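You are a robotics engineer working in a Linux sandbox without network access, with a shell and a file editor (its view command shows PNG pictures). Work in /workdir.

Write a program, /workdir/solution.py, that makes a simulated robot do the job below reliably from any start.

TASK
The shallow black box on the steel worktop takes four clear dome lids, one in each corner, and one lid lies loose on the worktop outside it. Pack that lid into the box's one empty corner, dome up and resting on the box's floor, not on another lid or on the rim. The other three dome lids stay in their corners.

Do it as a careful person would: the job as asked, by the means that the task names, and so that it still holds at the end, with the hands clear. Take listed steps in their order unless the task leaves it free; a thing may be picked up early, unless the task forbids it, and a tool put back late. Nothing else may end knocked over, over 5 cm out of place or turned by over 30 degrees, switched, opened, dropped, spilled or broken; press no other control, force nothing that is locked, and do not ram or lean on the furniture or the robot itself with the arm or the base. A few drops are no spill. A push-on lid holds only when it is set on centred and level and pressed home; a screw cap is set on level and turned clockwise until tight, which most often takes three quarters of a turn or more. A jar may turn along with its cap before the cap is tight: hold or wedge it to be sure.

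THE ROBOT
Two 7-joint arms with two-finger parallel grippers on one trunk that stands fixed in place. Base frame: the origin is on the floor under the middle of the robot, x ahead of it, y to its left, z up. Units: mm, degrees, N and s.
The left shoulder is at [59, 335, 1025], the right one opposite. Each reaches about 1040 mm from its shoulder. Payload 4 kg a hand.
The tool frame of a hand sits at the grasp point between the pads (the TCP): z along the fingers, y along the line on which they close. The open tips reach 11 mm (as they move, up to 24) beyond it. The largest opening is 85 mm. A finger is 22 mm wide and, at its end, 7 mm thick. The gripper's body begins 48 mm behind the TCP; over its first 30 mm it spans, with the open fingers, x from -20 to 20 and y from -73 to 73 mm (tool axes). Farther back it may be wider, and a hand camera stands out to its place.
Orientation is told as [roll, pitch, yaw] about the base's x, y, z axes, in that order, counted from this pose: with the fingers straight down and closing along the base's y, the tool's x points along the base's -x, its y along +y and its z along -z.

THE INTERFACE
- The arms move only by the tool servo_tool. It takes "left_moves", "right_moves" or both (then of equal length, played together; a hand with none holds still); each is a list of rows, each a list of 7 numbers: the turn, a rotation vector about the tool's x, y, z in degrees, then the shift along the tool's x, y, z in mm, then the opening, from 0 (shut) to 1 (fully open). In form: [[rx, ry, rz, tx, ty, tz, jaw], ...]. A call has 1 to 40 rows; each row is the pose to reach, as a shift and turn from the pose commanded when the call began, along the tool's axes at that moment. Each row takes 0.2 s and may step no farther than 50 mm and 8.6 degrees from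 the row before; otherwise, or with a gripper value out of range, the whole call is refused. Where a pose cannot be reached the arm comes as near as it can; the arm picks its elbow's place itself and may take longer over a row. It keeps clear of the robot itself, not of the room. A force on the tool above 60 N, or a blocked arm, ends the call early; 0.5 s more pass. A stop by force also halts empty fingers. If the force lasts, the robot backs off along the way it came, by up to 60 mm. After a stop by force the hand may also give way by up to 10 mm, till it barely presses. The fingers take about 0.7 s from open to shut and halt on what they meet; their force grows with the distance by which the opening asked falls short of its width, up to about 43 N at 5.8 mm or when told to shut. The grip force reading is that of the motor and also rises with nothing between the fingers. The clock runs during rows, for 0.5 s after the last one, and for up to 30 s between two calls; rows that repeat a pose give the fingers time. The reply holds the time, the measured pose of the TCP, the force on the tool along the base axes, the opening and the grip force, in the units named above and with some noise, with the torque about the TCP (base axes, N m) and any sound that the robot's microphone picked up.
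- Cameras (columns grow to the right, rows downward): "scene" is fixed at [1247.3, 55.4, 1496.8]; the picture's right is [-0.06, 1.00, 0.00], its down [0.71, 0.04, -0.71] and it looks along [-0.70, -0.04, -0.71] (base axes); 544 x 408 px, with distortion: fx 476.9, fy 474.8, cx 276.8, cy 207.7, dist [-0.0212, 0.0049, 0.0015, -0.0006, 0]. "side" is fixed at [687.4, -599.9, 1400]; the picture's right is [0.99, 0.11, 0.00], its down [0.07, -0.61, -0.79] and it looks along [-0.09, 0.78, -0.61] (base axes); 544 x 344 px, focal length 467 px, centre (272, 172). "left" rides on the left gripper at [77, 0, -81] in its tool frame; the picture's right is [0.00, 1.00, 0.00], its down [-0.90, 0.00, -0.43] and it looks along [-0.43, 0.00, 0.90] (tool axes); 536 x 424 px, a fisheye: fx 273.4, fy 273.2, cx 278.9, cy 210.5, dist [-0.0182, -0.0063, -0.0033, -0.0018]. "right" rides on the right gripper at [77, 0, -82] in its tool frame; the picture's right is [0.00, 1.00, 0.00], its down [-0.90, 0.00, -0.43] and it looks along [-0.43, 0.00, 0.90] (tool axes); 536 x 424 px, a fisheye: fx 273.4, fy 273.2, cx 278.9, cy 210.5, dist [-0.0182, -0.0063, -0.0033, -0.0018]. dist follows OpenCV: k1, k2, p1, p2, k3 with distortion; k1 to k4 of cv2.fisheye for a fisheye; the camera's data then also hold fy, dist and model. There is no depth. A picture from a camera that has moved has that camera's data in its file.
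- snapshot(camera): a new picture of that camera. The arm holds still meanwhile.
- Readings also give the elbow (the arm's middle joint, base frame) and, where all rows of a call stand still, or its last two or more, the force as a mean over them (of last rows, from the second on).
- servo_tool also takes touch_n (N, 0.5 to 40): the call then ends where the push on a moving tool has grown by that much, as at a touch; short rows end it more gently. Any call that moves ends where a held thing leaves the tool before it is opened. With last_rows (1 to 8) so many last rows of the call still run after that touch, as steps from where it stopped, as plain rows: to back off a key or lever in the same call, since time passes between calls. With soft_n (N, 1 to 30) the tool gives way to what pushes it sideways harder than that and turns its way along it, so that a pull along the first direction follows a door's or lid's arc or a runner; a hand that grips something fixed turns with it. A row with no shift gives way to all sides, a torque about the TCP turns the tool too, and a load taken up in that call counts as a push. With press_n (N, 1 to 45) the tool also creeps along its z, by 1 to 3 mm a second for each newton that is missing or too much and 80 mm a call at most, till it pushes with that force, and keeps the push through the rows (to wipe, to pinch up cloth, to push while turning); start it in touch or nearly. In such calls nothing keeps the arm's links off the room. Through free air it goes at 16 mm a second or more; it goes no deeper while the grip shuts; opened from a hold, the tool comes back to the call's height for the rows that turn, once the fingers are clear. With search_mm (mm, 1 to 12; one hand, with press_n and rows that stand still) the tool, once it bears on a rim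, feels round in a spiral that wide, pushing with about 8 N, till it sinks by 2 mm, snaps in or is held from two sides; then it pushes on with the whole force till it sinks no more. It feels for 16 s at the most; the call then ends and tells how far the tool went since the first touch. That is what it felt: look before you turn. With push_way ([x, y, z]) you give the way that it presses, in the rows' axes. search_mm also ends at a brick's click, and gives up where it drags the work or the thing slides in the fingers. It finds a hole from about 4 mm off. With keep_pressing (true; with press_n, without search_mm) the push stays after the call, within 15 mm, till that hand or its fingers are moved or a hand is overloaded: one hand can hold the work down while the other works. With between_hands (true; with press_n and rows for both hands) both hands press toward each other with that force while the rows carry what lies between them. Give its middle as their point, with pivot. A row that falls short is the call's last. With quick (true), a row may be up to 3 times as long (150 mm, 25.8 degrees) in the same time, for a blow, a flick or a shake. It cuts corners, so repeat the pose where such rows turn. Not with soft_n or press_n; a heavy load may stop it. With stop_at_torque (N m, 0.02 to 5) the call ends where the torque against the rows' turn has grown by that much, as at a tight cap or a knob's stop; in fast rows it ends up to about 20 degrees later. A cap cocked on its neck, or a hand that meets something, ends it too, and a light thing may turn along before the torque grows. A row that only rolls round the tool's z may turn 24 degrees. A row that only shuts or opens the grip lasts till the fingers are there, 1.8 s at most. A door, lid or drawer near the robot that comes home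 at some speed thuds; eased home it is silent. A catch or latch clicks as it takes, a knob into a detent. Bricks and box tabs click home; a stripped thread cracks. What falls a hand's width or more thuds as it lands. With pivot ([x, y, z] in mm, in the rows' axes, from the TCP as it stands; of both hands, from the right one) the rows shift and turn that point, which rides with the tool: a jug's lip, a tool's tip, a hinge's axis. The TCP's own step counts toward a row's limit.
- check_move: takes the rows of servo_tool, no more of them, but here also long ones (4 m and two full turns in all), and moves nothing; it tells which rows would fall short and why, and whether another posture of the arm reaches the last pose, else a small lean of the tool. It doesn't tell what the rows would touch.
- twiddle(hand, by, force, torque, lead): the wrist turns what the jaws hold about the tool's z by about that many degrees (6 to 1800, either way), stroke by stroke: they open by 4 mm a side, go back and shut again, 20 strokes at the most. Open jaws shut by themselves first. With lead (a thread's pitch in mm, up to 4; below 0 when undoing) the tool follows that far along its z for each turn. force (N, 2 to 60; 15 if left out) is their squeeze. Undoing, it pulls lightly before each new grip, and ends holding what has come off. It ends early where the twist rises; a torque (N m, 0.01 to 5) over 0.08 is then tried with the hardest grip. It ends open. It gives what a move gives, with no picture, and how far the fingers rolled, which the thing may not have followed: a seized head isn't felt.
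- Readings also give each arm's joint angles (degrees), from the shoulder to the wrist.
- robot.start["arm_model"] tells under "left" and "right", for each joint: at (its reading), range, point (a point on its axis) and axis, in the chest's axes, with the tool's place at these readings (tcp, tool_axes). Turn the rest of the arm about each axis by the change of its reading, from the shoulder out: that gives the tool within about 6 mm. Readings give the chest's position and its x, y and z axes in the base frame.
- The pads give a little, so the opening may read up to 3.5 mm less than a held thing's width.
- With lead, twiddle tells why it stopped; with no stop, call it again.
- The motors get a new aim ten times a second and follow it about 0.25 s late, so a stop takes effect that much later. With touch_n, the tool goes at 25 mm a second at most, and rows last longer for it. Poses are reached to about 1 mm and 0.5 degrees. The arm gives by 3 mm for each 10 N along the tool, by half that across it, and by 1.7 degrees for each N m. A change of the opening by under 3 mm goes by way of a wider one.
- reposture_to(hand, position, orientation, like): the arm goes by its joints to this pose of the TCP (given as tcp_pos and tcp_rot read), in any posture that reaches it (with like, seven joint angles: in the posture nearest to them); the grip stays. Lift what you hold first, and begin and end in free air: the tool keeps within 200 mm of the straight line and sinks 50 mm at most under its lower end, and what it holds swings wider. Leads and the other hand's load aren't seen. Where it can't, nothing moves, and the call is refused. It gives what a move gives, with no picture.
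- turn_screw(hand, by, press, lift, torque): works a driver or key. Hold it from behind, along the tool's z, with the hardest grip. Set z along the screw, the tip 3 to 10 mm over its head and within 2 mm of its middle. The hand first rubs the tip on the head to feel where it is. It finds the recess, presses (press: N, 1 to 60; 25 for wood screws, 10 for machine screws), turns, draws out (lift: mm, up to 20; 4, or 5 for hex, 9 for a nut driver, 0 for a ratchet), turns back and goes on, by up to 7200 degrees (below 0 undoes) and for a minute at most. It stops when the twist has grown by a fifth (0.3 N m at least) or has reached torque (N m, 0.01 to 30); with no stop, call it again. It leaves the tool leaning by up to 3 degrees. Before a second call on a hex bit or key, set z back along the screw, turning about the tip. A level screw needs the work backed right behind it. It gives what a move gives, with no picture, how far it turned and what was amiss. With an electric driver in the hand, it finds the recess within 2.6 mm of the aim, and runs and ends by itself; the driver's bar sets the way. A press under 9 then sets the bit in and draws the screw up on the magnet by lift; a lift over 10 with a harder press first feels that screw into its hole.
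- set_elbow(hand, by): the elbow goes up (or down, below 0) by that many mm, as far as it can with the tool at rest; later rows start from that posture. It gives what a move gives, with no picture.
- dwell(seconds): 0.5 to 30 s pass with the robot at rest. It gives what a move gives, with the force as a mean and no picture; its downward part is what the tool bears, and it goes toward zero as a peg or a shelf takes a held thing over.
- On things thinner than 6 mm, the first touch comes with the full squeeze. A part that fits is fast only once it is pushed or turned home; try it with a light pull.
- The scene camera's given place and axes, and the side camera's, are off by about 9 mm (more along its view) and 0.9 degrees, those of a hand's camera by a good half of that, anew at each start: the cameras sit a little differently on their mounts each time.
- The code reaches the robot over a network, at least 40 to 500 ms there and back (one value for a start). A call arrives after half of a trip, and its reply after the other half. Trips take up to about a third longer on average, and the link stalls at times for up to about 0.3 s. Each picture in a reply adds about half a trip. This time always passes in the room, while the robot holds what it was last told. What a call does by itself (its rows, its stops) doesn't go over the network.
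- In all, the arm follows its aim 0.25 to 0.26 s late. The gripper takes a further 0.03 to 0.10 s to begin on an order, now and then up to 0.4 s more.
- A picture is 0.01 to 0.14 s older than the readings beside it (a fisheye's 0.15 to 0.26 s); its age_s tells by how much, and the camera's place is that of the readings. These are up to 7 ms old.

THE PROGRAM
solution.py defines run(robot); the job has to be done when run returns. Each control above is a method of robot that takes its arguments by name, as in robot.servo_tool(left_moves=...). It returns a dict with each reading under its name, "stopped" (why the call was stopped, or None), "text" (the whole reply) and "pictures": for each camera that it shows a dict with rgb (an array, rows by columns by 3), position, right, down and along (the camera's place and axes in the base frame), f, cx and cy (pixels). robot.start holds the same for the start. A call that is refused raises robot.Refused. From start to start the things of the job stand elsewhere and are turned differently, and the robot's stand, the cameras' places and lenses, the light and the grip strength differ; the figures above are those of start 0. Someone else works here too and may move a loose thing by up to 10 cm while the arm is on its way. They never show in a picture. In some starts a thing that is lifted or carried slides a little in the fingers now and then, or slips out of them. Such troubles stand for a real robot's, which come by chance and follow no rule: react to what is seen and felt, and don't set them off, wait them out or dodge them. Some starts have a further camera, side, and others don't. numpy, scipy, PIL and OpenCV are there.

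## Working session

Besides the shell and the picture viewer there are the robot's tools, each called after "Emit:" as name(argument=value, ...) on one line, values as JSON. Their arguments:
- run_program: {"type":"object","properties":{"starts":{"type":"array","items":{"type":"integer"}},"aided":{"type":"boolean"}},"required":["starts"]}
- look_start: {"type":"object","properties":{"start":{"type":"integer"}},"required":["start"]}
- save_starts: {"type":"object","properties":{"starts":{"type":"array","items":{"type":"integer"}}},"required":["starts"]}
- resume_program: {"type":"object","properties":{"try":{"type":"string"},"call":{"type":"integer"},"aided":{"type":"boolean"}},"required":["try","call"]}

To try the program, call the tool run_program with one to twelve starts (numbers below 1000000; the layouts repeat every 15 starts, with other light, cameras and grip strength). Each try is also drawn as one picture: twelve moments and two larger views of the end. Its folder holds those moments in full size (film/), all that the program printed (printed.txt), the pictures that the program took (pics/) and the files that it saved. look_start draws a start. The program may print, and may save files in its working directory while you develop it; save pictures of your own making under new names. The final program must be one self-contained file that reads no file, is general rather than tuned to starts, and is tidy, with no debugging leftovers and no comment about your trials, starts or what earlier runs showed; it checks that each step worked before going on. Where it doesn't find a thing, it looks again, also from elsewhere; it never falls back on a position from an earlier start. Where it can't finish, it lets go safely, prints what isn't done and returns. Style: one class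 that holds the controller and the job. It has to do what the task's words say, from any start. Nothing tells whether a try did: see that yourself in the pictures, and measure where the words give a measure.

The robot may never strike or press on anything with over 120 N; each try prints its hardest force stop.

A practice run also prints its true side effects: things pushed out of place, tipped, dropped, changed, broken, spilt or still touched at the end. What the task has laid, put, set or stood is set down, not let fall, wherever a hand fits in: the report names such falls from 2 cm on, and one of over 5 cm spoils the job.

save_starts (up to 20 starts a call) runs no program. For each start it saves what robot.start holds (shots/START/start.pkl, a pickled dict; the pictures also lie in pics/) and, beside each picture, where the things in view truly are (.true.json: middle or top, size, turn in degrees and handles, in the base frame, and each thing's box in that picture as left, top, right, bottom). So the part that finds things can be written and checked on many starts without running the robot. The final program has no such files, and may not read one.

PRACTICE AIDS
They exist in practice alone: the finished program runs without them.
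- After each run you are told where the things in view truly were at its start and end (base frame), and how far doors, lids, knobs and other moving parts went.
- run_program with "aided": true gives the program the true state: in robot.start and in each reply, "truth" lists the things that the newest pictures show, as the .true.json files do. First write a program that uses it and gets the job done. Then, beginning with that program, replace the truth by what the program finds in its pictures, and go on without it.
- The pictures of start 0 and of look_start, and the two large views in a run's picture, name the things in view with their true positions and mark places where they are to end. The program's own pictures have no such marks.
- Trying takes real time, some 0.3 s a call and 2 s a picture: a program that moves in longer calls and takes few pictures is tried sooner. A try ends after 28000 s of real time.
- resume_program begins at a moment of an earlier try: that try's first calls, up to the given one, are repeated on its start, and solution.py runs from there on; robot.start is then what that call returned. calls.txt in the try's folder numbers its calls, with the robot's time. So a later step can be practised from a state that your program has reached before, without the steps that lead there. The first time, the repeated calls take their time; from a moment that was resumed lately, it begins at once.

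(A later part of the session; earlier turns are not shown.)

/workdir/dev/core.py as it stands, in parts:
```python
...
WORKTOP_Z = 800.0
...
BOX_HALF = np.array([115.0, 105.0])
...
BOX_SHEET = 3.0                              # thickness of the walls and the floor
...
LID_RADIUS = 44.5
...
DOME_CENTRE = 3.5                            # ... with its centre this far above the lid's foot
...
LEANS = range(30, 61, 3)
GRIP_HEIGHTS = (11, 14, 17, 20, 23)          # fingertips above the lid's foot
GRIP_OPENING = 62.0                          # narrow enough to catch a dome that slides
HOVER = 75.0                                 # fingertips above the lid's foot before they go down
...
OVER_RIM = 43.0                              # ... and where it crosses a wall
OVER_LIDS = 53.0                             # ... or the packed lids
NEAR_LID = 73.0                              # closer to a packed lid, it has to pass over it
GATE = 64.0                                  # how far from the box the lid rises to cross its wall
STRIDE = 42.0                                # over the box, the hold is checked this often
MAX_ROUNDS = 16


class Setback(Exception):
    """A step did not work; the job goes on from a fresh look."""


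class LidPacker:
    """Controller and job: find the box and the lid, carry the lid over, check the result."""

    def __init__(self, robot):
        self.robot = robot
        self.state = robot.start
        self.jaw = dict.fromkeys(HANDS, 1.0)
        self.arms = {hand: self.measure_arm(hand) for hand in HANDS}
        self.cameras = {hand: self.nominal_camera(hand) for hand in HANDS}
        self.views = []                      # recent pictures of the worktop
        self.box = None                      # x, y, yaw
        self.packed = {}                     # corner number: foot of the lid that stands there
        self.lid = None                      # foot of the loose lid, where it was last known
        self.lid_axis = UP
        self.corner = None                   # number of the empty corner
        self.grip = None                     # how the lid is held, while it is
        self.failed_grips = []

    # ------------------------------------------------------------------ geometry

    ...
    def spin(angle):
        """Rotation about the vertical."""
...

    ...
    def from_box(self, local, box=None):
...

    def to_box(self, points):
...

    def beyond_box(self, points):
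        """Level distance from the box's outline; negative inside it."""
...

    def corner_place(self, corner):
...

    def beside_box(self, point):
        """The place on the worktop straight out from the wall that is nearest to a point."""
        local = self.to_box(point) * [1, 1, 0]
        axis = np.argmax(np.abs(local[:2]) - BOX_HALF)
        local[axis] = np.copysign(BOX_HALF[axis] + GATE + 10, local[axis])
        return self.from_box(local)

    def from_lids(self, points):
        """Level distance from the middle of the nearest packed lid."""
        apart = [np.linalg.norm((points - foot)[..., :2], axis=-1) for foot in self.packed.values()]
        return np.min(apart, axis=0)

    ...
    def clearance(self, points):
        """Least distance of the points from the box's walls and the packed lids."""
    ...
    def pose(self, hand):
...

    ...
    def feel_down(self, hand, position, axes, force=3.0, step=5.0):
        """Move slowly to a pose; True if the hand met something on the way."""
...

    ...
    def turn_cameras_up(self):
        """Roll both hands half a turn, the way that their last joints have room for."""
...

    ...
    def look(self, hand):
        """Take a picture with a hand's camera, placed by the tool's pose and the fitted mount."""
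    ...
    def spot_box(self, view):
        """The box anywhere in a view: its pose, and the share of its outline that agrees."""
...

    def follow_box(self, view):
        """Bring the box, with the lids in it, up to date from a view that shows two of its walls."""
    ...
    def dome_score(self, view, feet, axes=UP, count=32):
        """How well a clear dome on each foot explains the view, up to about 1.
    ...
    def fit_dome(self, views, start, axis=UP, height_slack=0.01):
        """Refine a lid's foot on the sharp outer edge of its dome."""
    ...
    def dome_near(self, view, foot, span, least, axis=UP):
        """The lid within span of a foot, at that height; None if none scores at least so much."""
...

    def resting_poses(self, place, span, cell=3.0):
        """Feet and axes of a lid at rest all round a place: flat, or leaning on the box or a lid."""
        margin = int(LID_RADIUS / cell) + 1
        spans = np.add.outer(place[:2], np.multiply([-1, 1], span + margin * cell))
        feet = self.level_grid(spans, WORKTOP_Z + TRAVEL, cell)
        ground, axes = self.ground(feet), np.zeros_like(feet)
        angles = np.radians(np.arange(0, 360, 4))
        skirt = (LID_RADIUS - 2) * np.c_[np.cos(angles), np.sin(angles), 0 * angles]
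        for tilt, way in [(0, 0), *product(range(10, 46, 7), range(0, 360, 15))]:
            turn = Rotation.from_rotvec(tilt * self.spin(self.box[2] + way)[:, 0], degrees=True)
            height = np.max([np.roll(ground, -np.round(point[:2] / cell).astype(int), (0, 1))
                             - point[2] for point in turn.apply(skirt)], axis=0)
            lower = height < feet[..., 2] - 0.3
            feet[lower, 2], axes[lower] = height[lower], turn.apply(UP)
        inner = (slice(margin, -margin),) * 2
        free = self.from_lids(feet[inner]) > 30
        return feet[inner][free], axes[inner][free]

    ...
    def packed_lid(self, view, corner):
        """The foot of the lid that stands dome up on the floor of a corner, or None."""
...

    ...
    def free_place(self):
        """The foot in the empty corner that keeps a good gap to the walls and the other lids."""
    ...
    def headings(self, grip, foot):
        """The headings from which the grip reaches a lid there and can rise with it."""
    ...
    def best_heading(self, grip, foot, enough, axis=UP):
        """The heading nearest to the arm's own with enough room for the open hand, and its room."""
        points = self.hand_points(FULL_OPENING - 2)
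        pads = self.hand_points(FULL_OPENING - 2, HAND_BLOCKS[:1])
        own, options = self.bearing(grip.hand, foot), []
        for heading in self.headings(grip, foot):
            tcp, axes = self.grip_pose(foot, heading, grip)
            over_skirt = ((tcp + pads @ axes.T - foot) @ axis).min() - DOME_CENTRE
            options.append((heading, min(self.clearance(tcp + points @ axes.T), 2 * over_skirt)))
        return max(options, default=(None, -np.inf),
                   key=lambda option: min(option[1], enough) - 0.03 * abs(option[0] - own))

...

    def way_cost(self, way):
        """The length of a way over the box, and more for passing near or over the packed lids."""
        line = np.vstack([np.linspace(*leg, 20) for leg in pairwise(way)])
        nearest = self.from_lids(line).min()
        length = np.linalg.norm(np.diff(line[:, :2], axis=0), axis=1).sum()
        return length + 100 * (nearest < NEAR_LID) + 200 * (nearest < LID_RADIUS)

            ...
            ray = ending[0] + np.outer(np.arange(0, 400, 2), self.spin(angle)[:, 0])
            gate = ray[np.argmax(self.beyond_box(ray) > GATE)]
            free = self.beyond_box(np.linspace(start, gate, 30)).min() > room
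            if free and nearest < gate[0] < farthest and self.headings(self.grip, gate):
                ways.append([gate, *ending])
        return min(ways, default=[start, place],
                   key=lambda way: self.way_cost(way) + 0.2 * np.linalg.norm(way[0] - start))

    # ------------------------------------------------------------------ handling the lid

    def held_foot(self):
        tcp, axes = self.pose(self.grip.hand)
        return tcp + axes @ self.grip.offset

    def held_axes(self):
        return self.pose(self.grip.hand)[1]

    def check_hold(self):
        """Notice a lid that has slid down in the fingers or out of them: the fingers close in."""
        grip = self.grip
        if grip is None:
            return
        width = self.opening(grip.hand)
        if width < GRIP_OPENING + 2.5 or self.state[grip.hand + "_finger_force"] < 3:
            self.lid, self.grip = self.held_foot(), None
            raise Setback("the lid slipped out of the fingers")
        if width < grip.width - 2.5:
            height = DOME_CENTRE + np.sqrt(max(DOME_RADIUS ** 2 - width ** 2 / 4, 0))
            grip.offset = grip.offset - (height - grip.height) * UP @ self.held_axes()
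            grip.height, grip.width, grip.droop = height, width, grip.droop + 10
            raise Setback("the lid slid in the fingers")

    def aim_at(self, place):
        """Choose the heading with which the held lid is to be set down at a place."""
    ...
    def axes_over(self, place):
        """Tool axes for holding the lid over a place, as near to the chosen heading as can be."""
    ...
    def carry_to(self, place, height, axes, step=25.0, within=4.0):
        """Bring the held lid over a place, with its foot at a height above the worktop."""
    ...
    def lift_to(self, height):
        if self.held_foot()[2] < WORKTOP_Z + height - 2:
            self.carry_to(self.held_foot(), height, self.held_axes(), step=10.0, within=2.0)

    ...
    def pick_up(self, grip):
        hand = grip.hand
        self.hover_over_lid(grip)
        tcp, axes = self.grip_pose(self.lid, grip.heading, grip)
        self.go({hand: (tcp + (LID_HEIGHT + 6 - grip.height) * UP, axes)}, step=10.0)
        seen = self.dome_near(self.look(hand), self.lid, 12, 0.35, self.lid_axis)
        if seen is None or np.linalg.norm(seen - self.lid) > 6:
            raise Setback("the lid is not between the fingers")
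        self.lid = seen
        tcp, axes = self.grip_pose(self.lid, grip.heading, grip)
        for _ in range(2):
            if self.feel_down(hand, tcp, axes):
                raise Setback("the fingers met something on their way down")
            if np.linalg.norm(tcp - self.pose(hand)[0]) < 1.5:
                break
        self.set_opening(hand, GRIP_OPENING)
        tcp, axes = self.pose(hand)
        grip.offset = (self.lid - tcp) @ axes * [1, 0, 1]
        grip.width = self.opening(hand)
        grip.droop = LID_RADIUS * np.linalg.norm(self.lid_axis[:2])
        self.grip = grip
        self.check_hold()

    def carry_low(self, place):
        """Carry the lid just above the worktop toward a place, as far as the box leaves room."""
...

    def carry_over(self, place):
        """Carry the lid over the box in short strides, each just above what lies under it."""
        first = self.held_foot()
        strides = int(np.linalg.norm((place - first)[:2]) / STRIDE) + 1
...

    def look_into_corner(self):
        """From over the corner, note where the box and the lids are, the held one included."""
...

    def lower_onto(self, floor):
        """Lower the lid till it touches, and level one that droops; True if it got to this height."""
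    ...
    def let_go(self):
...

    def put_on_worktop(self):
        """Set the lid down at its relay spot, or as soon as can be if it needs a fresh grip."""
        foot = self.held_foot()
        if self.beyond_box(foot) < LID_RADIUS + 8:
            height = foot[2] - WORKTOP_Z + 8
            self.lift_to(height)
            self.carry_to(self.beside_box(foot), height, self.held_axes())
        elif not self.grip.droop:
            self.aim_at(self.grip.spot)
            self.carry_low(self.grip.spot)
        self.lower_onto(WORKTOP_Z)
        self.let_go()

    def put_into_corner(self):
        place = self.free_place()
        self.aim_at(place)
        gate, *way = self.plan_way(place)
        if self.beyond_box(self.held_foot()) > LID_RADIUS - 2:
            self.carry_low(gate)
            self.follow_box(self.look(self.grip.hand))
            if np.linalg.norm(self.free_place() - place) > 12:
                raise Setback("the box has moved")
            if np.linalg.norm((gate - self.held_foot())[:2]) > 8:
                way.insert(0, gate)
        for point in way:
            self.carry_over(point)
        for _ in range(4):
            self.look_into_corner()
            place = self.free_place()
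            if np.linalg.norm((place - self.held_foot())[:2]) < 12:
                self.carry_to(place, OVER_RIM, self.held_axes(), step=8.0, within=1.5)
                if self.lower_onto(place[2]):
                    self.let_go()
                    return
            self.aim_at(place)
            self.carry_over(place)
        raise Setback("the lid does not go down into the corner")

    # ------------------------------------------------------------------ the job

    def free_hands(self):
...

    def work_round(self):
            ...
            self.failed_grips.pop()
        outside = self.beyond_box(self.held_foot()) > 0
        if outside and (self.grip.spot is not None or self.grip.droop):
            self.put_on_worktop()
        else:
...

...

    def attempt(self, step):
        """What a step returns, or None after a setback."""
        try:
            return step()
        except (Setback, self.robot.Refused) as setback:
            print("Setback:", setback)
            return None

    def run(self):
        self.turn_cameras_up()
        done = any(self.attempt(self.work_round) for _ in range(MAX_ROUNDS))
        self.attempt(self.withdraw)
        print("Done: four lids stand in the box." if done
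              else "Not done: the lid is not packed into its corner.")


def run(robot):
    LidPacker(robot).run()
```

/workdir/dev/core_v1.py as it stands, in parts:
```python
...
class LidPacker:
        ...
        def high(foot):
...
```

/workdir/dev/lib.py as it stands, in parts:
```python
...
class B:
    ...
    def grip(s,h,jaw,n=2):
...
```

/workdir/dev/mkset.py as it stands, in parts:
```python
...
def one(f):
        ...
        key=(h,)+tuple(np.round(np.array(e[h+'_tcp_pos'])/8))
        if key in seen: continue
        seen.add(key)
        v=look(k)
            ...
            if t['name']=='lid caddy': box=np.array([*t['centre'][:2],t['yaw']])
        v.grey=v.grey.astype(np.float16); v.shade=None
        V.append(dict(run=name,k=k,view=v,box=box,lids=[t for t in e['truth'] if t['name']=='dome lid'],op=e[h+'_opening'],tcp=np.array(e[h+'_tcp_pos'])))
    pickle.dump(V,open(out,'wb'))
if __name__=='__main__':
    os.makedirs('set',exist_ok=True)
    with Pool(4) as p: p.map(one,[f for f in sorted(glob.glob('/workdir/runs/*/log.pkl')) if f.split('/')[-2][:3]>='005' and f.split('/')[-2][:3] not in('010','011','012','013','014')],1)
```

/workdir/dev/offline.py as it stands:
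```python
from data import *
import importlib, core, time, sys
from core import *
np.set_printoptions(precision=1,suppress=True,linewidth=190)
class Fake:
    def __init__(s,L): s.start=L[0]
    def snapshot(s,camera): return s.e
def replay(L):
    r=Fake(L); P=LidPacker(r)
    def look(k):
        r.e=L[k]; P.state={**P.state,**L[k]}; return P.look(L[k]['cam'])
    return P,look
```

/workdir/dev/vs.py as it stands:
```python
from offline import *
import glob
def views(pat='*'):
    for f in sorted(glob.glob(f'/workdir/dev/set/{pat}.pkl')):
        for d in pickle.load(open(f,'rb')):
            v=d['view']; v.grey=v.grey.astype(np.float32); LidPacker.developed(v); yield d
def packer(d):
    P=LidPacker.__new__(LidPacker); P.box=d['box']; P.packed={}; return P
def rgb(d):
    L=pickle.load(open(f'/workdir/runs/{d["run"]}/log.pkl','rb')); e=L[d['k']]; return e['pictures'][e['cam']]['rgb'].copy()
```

View /workdir/viz/a.png

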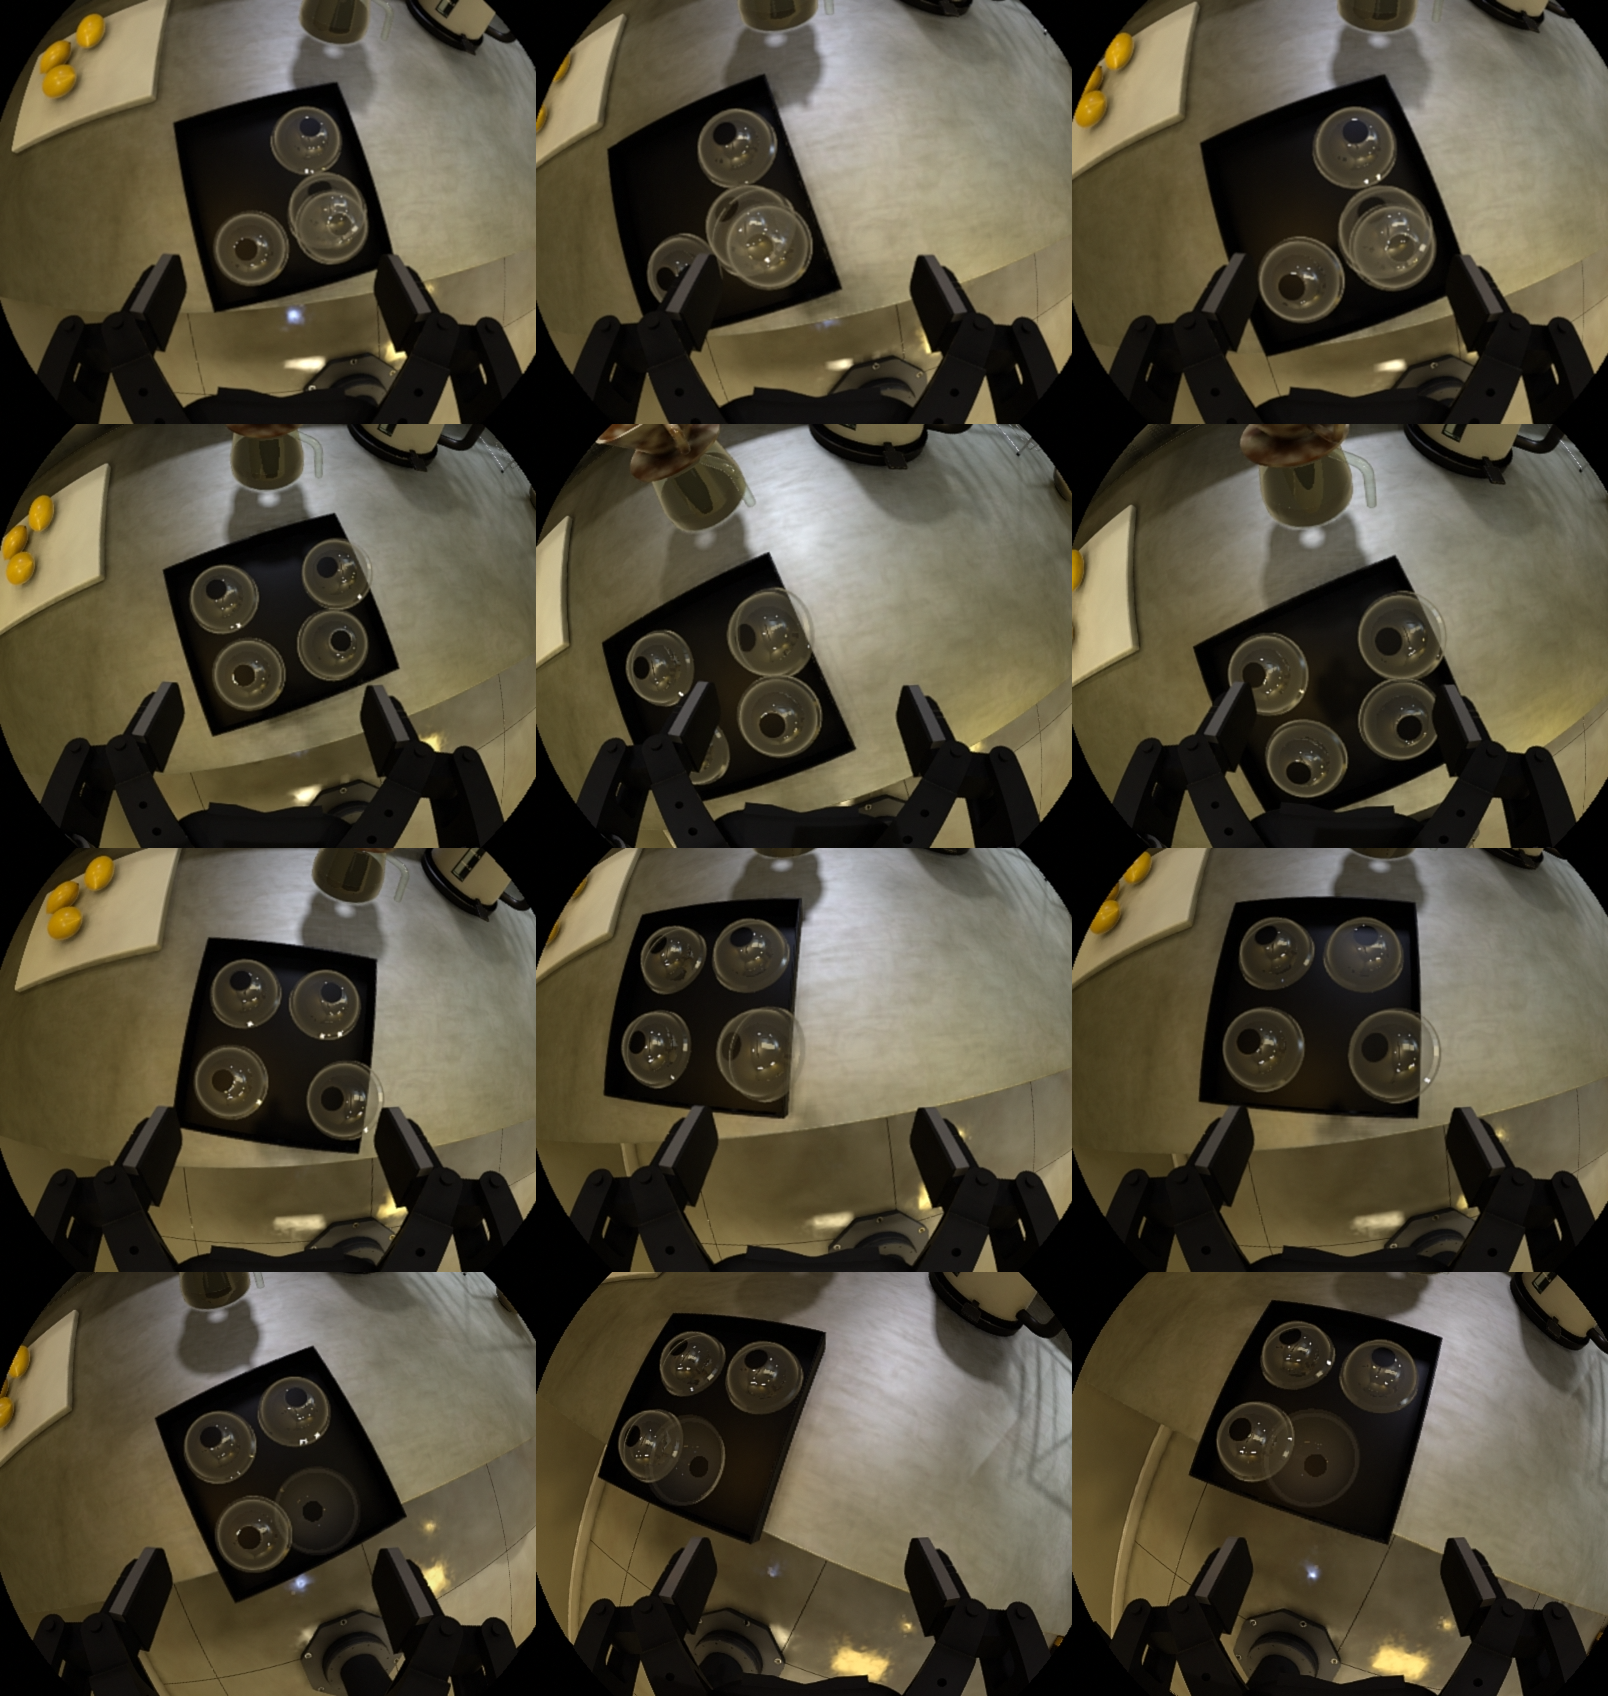

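```bash
cd /workdir/dev; cp core.py core_v3.py; python3 - <<'E'
s=open('core.py').read()
def rep(a,b,n=1):
    global s
    assert s.count(a)==n,(a,s.count(a)); s=s.replace(a,b)
def cut(a,b,new):
    global s
    i=s.index(a); j=s.index(b,i); s=s[:i]+new+s[j:]
rep("GRIP_HEIGHTS = (11, 14, 17, 20, 23)          #","GRIP_HEIGHTS = (11, 14, 17, 20)              #")
rep("GRIP_OPENING = 62.0 ","GRIP_OPENING = 57.0 ")
rep("STRIDE = 42.0 ","STRIDE = 57.0 ")
rep("MAX_ROUNDS = 16\n","MAX_ROUNDS = 25\nMAX_SETBACKS = 6                             # slips not counted\n")
rep('''    """A step did not work; the job goes on from a fresh look."""
''','''    """A step did not work; the job goes on from a fresh look."""


class Slip(Setback):
    """The lid slid in the fingers or out of them."""
''')
rep("        self.failed_grips = []\n","        self.failed_grips = []\n        self.setbacks = 0\n")
cut("    def beside_box(self, point):","    def from_lids(self, points):",'''    def nearest_wall(self, point):
        """The outward normal of the box's wall that is nearest to a point, and the way out to it."""
        local = self.to_box(point)
        axis = np.argmax(np.abs(local[:2]) - BOX_HALF)
        return np.sign(local[axis]) * self.spin(self.box[2])[:, axis], BOX_HALF[axis] - abs(local[axis])

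    def beside_box(self, point):
        """The place on the worktop, well clear of the box, straight out from a point."""
        outward, way = self.nearest_wall(point)
        return np.append((point + (way + GATE + 10) * outward)[:2], WORKTOP_Z)

''')
rep("free = self.from_lids(feet[inner]) > 30","free = self.from_lids(feet[inner]) > 14")
rep("over_skirt = ((tcp + pads @ axes.T - foot) @ axis).min() - DOME_CENTRE","over_skirt = ((tcp + pads @ axes.T - foot) @ axis).min() + 4")
rep("min(self.clearance(tcp + points @ axes.T), 2 * over_skirt)","min(self.clearance(tcp + points @ axes.T), over_skirt)")
cut("    def way_cost(self, way):","    # ------------------------------------------------------------------ handling",'''    def crossing_heading(self, gate):
        """The heading with one finger ahead of the lid and one behind it as it crosses the wall.

        A lid that slips there is then trapped between the fingers and the rim and cannot tumble.
        Gives the nearest one that the arm reaches, and how far off that is.
        """
        x, y, _ = self.nearest_wall(gate)[0]
        along = np.degrees(np.arctan2(y, x)) + 90
        options = [(abs((heading - along + 90) % 180 - 90), heading)
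                   for heading in self.headings(self.grip, gate)]
        return min(options, default=(np.inf, None))[::-1]

    def way_cost(self, way):
        """The length of a way over the box, and more for passing near or over the packed lids."""
        line = np.vstack([np.linspace(*leg, 20) for leg in pairwise(way)])
        nearest = self.from_lids(line).min()
        length = np.linalg.norm(np.diff(line[:, :2], axis=0), axis=1).sum()
        return length + 100 * (nearest < NEAR_LID) + 200 * (nearest < LID_RADIUS)

    def plan_way(self, place):
        """The places that the held lid passes over the box, from where it first has to be high."""
        start = self.held_foot()
        endings = [place], [self.from_box([0, 0, BOX_SHEET]), place]
        plain = min(([start, *ending] for ending in endings), key=self.way_cost)
        if self.beyond_box(start) < LID_RADIUS - 2:
            return plain
        nearest, farthest = min(start[0], place[0]) - 15, max(start[0], place[0], 900) + 15
        room, options = min(GATE, self.beyond_box(start)) - 3, [(np.inf, plain)]
        for ending, angle in product(endings, self.box[2] + np.arange(0, 360, 5)):
            ray = ending[0] + np.outer(np.arange(0, 400, 2), self.spin(angle)[:, 0])
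            gate = ray[np.argmax(self.beyond_box(ray) > GATE)]
            free = self.beyond_box(np.linspace(start, gate, 30)).min() > room
            if free and nearest < gate[0] < farthest:
                cost = self.way_cost([gate, *ending]) + 0.1 * np.linalg.norm(gate - start)
                options.append((cost + self.crossing_heading(gate)[1], [gate, *ending]))
        return min(options, key=lambda option: option[0])[1]

''')
rep('''        if width < GRIP_OPENING + 2.5 or self.state[grip.hand + "_finger_force"] < 3:
            self.lid, self.grip = self.held_foot(), None
            raise Setback("the lid slipped out of the fingers")
''','''        if width < GRIP_OPENING + 1.5 or self.state[grip.hand + "_finger_force"] < 1.5:
            self.lid, self.grip = self.held_foot(), None
            raise Slip("the lid slipped out of the fingers")
''')
rep('raise Setback("the lid slid in the fingers")','raise Slip("the lid slid in the fingers")')
rep("self.carry_to(self.held_foot(), height, self.held_axes(), step=10.0, within=2.0)","self.carry_to(self.held_foot(), height, self.held_axes(), step=10.0, within=2.9)")
rep("< WORKTOP_Z + height - 2:","< WORKTOP_Z + height - 3:")
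rep('''        for _ in range(2):
            if self.feel_down(hand, tcp, axes):
                raise Setback("the fingers met something on their way down")
            if np.linalg.norm(tcp - self.pose(hand)[0]) < 1.5:
                break
''','''        for _ in range(2):
            if self.feel_down(hand, tcp, axes) or np.linalg.norm(tcp - self.pose(hand)[0]) < 1.5:
                break
        if np.linalg.norm(tcp - self.pose(hand)[0]) > 6:
            raise Setback("the fingers met something on their way down")
''')
cut("    def carry_over(self, place):","    def look_into_corner(self):",'''    def crossing_height(self, first, last):
        over_lids = self.from_lids(np.linspace(first, last, 10)).min() < NEAR_LID
        return OVER_LIDS + self.grip.droop if over_lids else OVER_RIM

    def carry_over(self, way):
        """Carry the lid along a way over the box in short strides, just above what lies there."""
        stops = [self.held_foot()]
        for place in way:
            strides = int(np.linalg.norm((place - stops[-1])[:2]) / STRIDE) + 1
            stops += list(np.linspace(stops[-1], place, strides + 1)[1:])
        heights = [self.crossing_height(*stride) for stride in pairwise(stops)]
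        self.lift_to(heights[0])
        for stop, before, after in zip(stops[1:], heights, [*heights[1:], OVER_RIM]):
            self.carry_to(stop, max(before, after), self.axes_over(stop))

''')
cut("    def put_on_worktop(self):","    # ------------------------------------------------------------------ the job",'''    def put_on_worktop(self):
        """Set the lid down at its relay spot, or as soon as can be if it needs a fresh grip."""
        foot = self.held_foot()
        if self.beyond_box(foot) < LID_RADIUS + 8:
            spot, height = self.beside_box(foot), foot[2] - WORKTOP_Z + 8
            if self.beyond_box(foot) < 0:
                height = self.crossing_height(foot, spot)
            self.lift_to(height)
            self.carry_to(spot, height, self.held_axes())
        elif not self.grip.droop:
            self.aim_at(self.grip.spot)
            self.carry_low(self.grip.spot)
        self.lower_onto(WORKTOP_Z)
        self.let_go()

    def bring_over_corner(self):
        place = self.free_place()
        gate, *way = self.plan_way(place)
        if self.beyond_box(self.held_foot()) > LID_RADIUS - 2:
            heading, _ = self.crossing_heading(gate)
            if heading is not None:
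                self.grip.heading = heading
            self.carry_low(gate)
            self.follow_box(self.look(self.grip.hand))
            if np.linalg.norm(self.free_place() - place) > 12:
                raise Setback("the box has moved")
            if np.linalg.norm((gate - self.held_foot())[:2]) > 20:
                way.insert(0, gate)
        self.carry_over(way)

    def put_into_corner(self):
        self.bring_over_corner()
        for _ in range(3):
            place = self.free_place()
            self.aim_at(place)
            self.carry_over([place])
            self.look_into_corner()
            place = self.free_place()
            if np.linalg.norm((place - self.held_foot())[:2]) < 12:
                self.carry_to(place, OVER_RIM, self.held_axes(), step=8.0, within=2.0)
                if self.lower_onto(place[2]):
                    self.let_go()
                    return
        raise Setback("the lid does not go down into the corner")

    def goes_to_worktop(self):
        """Whether the held lid is to be set down outside the box: as planned, or after a slide."""
        foot = self.held_foot()
        way_out = np.linalg.norm((self.beside_box(foot) - foot)[:2])
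        way_in = np.linalg.norm((self.free_place() - foot)[:2])
        turns_back = self.grip.droop > 0 and (self.beyond_box(foot) > 0 or way_out < way_in - 20)
        return self.grip.spot is not None or turns_back

''')
rep('''        outside = self.beyond_box(self.held_foot()) > 0
        if outside and (self.grip.spot is not None or self.grip.droop):
''','''        if self.goes_to_worktop():
''')
cut("    def attempt(self, step):","def run(robot):",'''    def attempt(self, step):
        """What a step returns, or None after a setback."""
        try:
            return step()
        except (Setback, self.robot.Refused) as setback:
            print("Setback:", setback)
            self.setbacks += not isinstance(setback, Slip)
            return None

    def run(self):
        self.turn_cameras_up()
        for _ in range(MAX_ROUNDS):
            done = self.attempt(self.work_round)
            if done or self.setbacks >= MAX_SETBACKS:
                break
        self.attempt(self.withdraw)
        print("Done: four lids stand in the box." if done
              else "Not done: the lid is not packed into its corner.")


''')
open('core.py','w').write(s)
E
python3 - <<'E'
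import re
s=open('/workdir/dev/mkset.py').read()
s=s.replace("not in('010',","not in('018','010',").replace("Pool(4)","Pool(2)")
s=s.replace("        if key in seen: continue\n","        if key in seen or k>60: continue\n").replace("v.shade=None","v.shade=None; v.grain=None")
open('/workdir/dev/mkset.py','w').write(s)
E
time python3 mkset.py
cat > q8.py <<'E'
from vs import *
from multiprocessing import Pool
import os
def one(fn):
    V=list(views(fn)); out=[]; packed=None
    for i,d in enumerate(V):
        P=packer(d); v=d['view']
        if d['op']>84.5 and d['tcp'][2]>1000 and np.linalg.norm(v.position[:2]-d['box'][:2])<70:
            b,a=P.spot_box(v); P.box=b; box=b
            F=[P.dome_near(v,P.corner_place(c),22,-9) for c in range(4)]
            odd=[(P.to_box(t['centre']).round(),t['tilt']) for t in d['lids'] if t['tilt']>5]
            if odd: out.append(f"{d['run']} {d['k']} top {[(round(P.dome_score(v,f[None])[0],2),round(P.beyond_box(f))) for f in F]} {odd}".replace('np.float64',''))
            packed={c:f for c in range(4) if (f:=P.packed_lid(v,c)) is not None}
        if i and d['op']>84.5 and packed and abs(d['tcp'][2]-970)<4 and abs(V[i-1]['tcp'][2]-970)<4 and 80<np.linalg.norm(d['tcp']-V[i-1]['tcp'])<100 and d['k']==V[i-1]['k']+1:
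            P.box=box; P.packed=packed; vs=[V[i-1]['view'],v]; place=(vs[0].position+vs[1].position)/2
            feet,axes=P.resting_poses(place,140); best=sum(P.dome_score(w,feet,axes) for w in vs).argmax()
            axis,raised=axes[best],feet[best,2]>803; foot=P.fit_dome(vs,feet[best],axis,4.0 if raised else .01)
            sc=[P.dome_score(w,foot[None],axis)[0] for w in vs]
            t=min(d['lids'],key=lambda t:np.linalg.norm(t['centre']-foot-22*axis),default=None)
            out.append(f"{d['run']} {d['k']} pair {np.round(sc,2).tolist()} near_packed {P.from_lids(foot):.0f} tilt {np.degrees(np.arccos(axis[2])):.0f} "+(f"true {t['tilt']} err {foot+22*axis-t['centre']}" if t else ''))
    return out
if __name__=='__main__':
    with Pool(2) as p:
        for o in p.imap(one,[f[:-4] for f in sorted(os.listdir('set')) if f>='019']): print('\n'.join(o))
E
time python3 q8.py > q8.txt; awk '!/tilt 0 true 0/' q8.txt; grep 'tilt 0 true 0' q8.txt | awk '{print $4,$5}' | tr -d '[],' | awk '{print ($1<$2)?$1:$2}' | sort -n | head -12 | tr '\n' ' '
```

```text
019_start13 11 pair [0.77, 0.85] near_packed 75 tilt 24 true 0 err [ 6.3 -0.9  0.4]
020_start0 19 pair [0.66, 0.64] near_packed 121 tilt 31 true 34 err [ 1.  -0.9  3. ]
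020_start1 16 pair [1.19, 0.97] near_packed 5 tilt 24 true 0 err [ -8.  -10.5   6.6]
020_start1 24 pair [0.44, 0.41] near_packed 814 tilt 0 true 180 err [  -7.  -696.5    0. ]
020_start1 30 pair [1.16, 1.11] near_packed 5 tilt 24 true 0 err [-6.4  8.   5.4]
020_start11 12 pair [0.45, 0.66] near_packed 19 tilt 24 true 31 err [-0.7 -0.8  2.8]
020_start11 22 pair [0.65, 0.81] near_packed 19 tilt 31 true 31 err [ 2.2 -2.5  1.5]
020_start11 23 top [((0.06), -32), ((1.15), -54), ((0.8), -54), ((0.95), -55)] [(array([-29., -40.,  43.]), 31)]
020_start11 35 pair [0.59, 0.78] near_packed 19 tilt 31 true 31 err [ 1.7 -0.4  1.5]
020_start13 17 top [((0.03), -64), ((1.18), -54), ((0.75), -54), ((0.89), -54)] [(array([-20., -46.,  43.]), 33)]
020_start13 19 pair [0.56, 0.61] near_packed 25 tilt 31 true 33 err [ 0.7 -0.4  0.8]
020_start14 16 top [((0.11), -36), ((1.13), -55), ((0.95), -53), ((0.84), -50)] [(array([32., 11., 25.]), 180)]
020_start14 18 pair [0.48, 0.49] near_packed 74 tilt 24 true 180 err [-9.7  3.9 26.4]
020_start14 30 pair [1.1, 1.13] near_packed 5 tilt 24 true 0 err [-8.3  5.5  6.1]
020_start14 31 top [((0.1), -35), ((1.14), -55), ((1.0), -53), ((0.84), -50)] [(array([32., 12., 25.]), 180)]
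020_start14 58 pair [0.44, 0.37] near_packed 749 tilt 0 true 180 err [ -33.  -838.1   -3. ]
020_start2 10 top [((0.05), -68), ((1.14), -55), ((1.17), -54), ((1.01), -54)] [(array([  -6., -148.,   39.]), 29)]
020_start2 12 pair [0.59, 0.71] near_packed 99 tilt 31 true 29 err [-0.7 -1.   3.8]
020_start2 25 pair [0.97, 0.4] near_packed 8 tilt 24 true 0 err [-13.4  -9.9  13.1]
020_start2 33 pair [0.41, 0.27] near_packed 787 tilt 0 true 180 err [  31.1 -609.5    0. ]
020_start2 37 pair [0.4, 0.08] near_packed 35 tilt 10 true 0 err [ -8.2 -44.   45.6]
020_start2 39 pair [1.21, 1.08] near_packed 9 tilt 24 true 0 err [ 2.7 10.9  2.6]
020_start2 40 top [((0.05), -32), ((1.13), -55), ((1.16), -54), ((1.0), -54)] [(array([ -37., -235.,   22.]), 180)]
020_start4 13 pair [0.89, 0.38] near_packed 11 tilt 24 true 0 err [-12.3 -14.   12.1]
020_start4 23 pair [0.41, 0.73] near_packed 67 tilt 24 true 180 err [ 4.5 -8.8 25. ]
020_start5 24 pair [0.85, 0.89] near_packed 117 tilt 31 true 31 err [0.1 1.1 0.5]
020_start7 12 pair [0.71, 0.84] near_packed 85 tilt 24 true 28 err [0.3 0.1 0.4]
020_start8 12 pair [0.91, 0.36] near_packed 10 tilt 31 true 0 err [-16.6 -14.5  11.1]
020_start8 22 pair [1.14, 1.0] near_packed 3 tilt 24 true 0 err [-6.9 -9.9  3.9]
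020_start8 23 top [((0.96), -55), ((1.1), -54), ((0.12), -32), ((1.02), -55)] [(array([ -76., -223.,   22.]), 180)]
020_start8 31 pair [0.42, 0.4] near_packed 517 tilt 0 true 180 err [  57.4 -326.8    0. ]
020_start8 35 pair [0.4, 0.45] near_packed 517 tilt 0 true 180 err [  57.4 -326.5    0. ]
020_start8 46 pair [1.12, 0.86] near_packed 0 tilt 24 true 0 err [-5.4 -7.9  1. ]
0.43 0.44 0.44 0.73 0.87 0.88 0.9 0.91 0.91 0.92 0.93 0.93 
real	1m22.685s
user	2m15.849s
sys	0m7.974s

real	2m15.381s
user	4m0.979s
sys	0m1.590s
```

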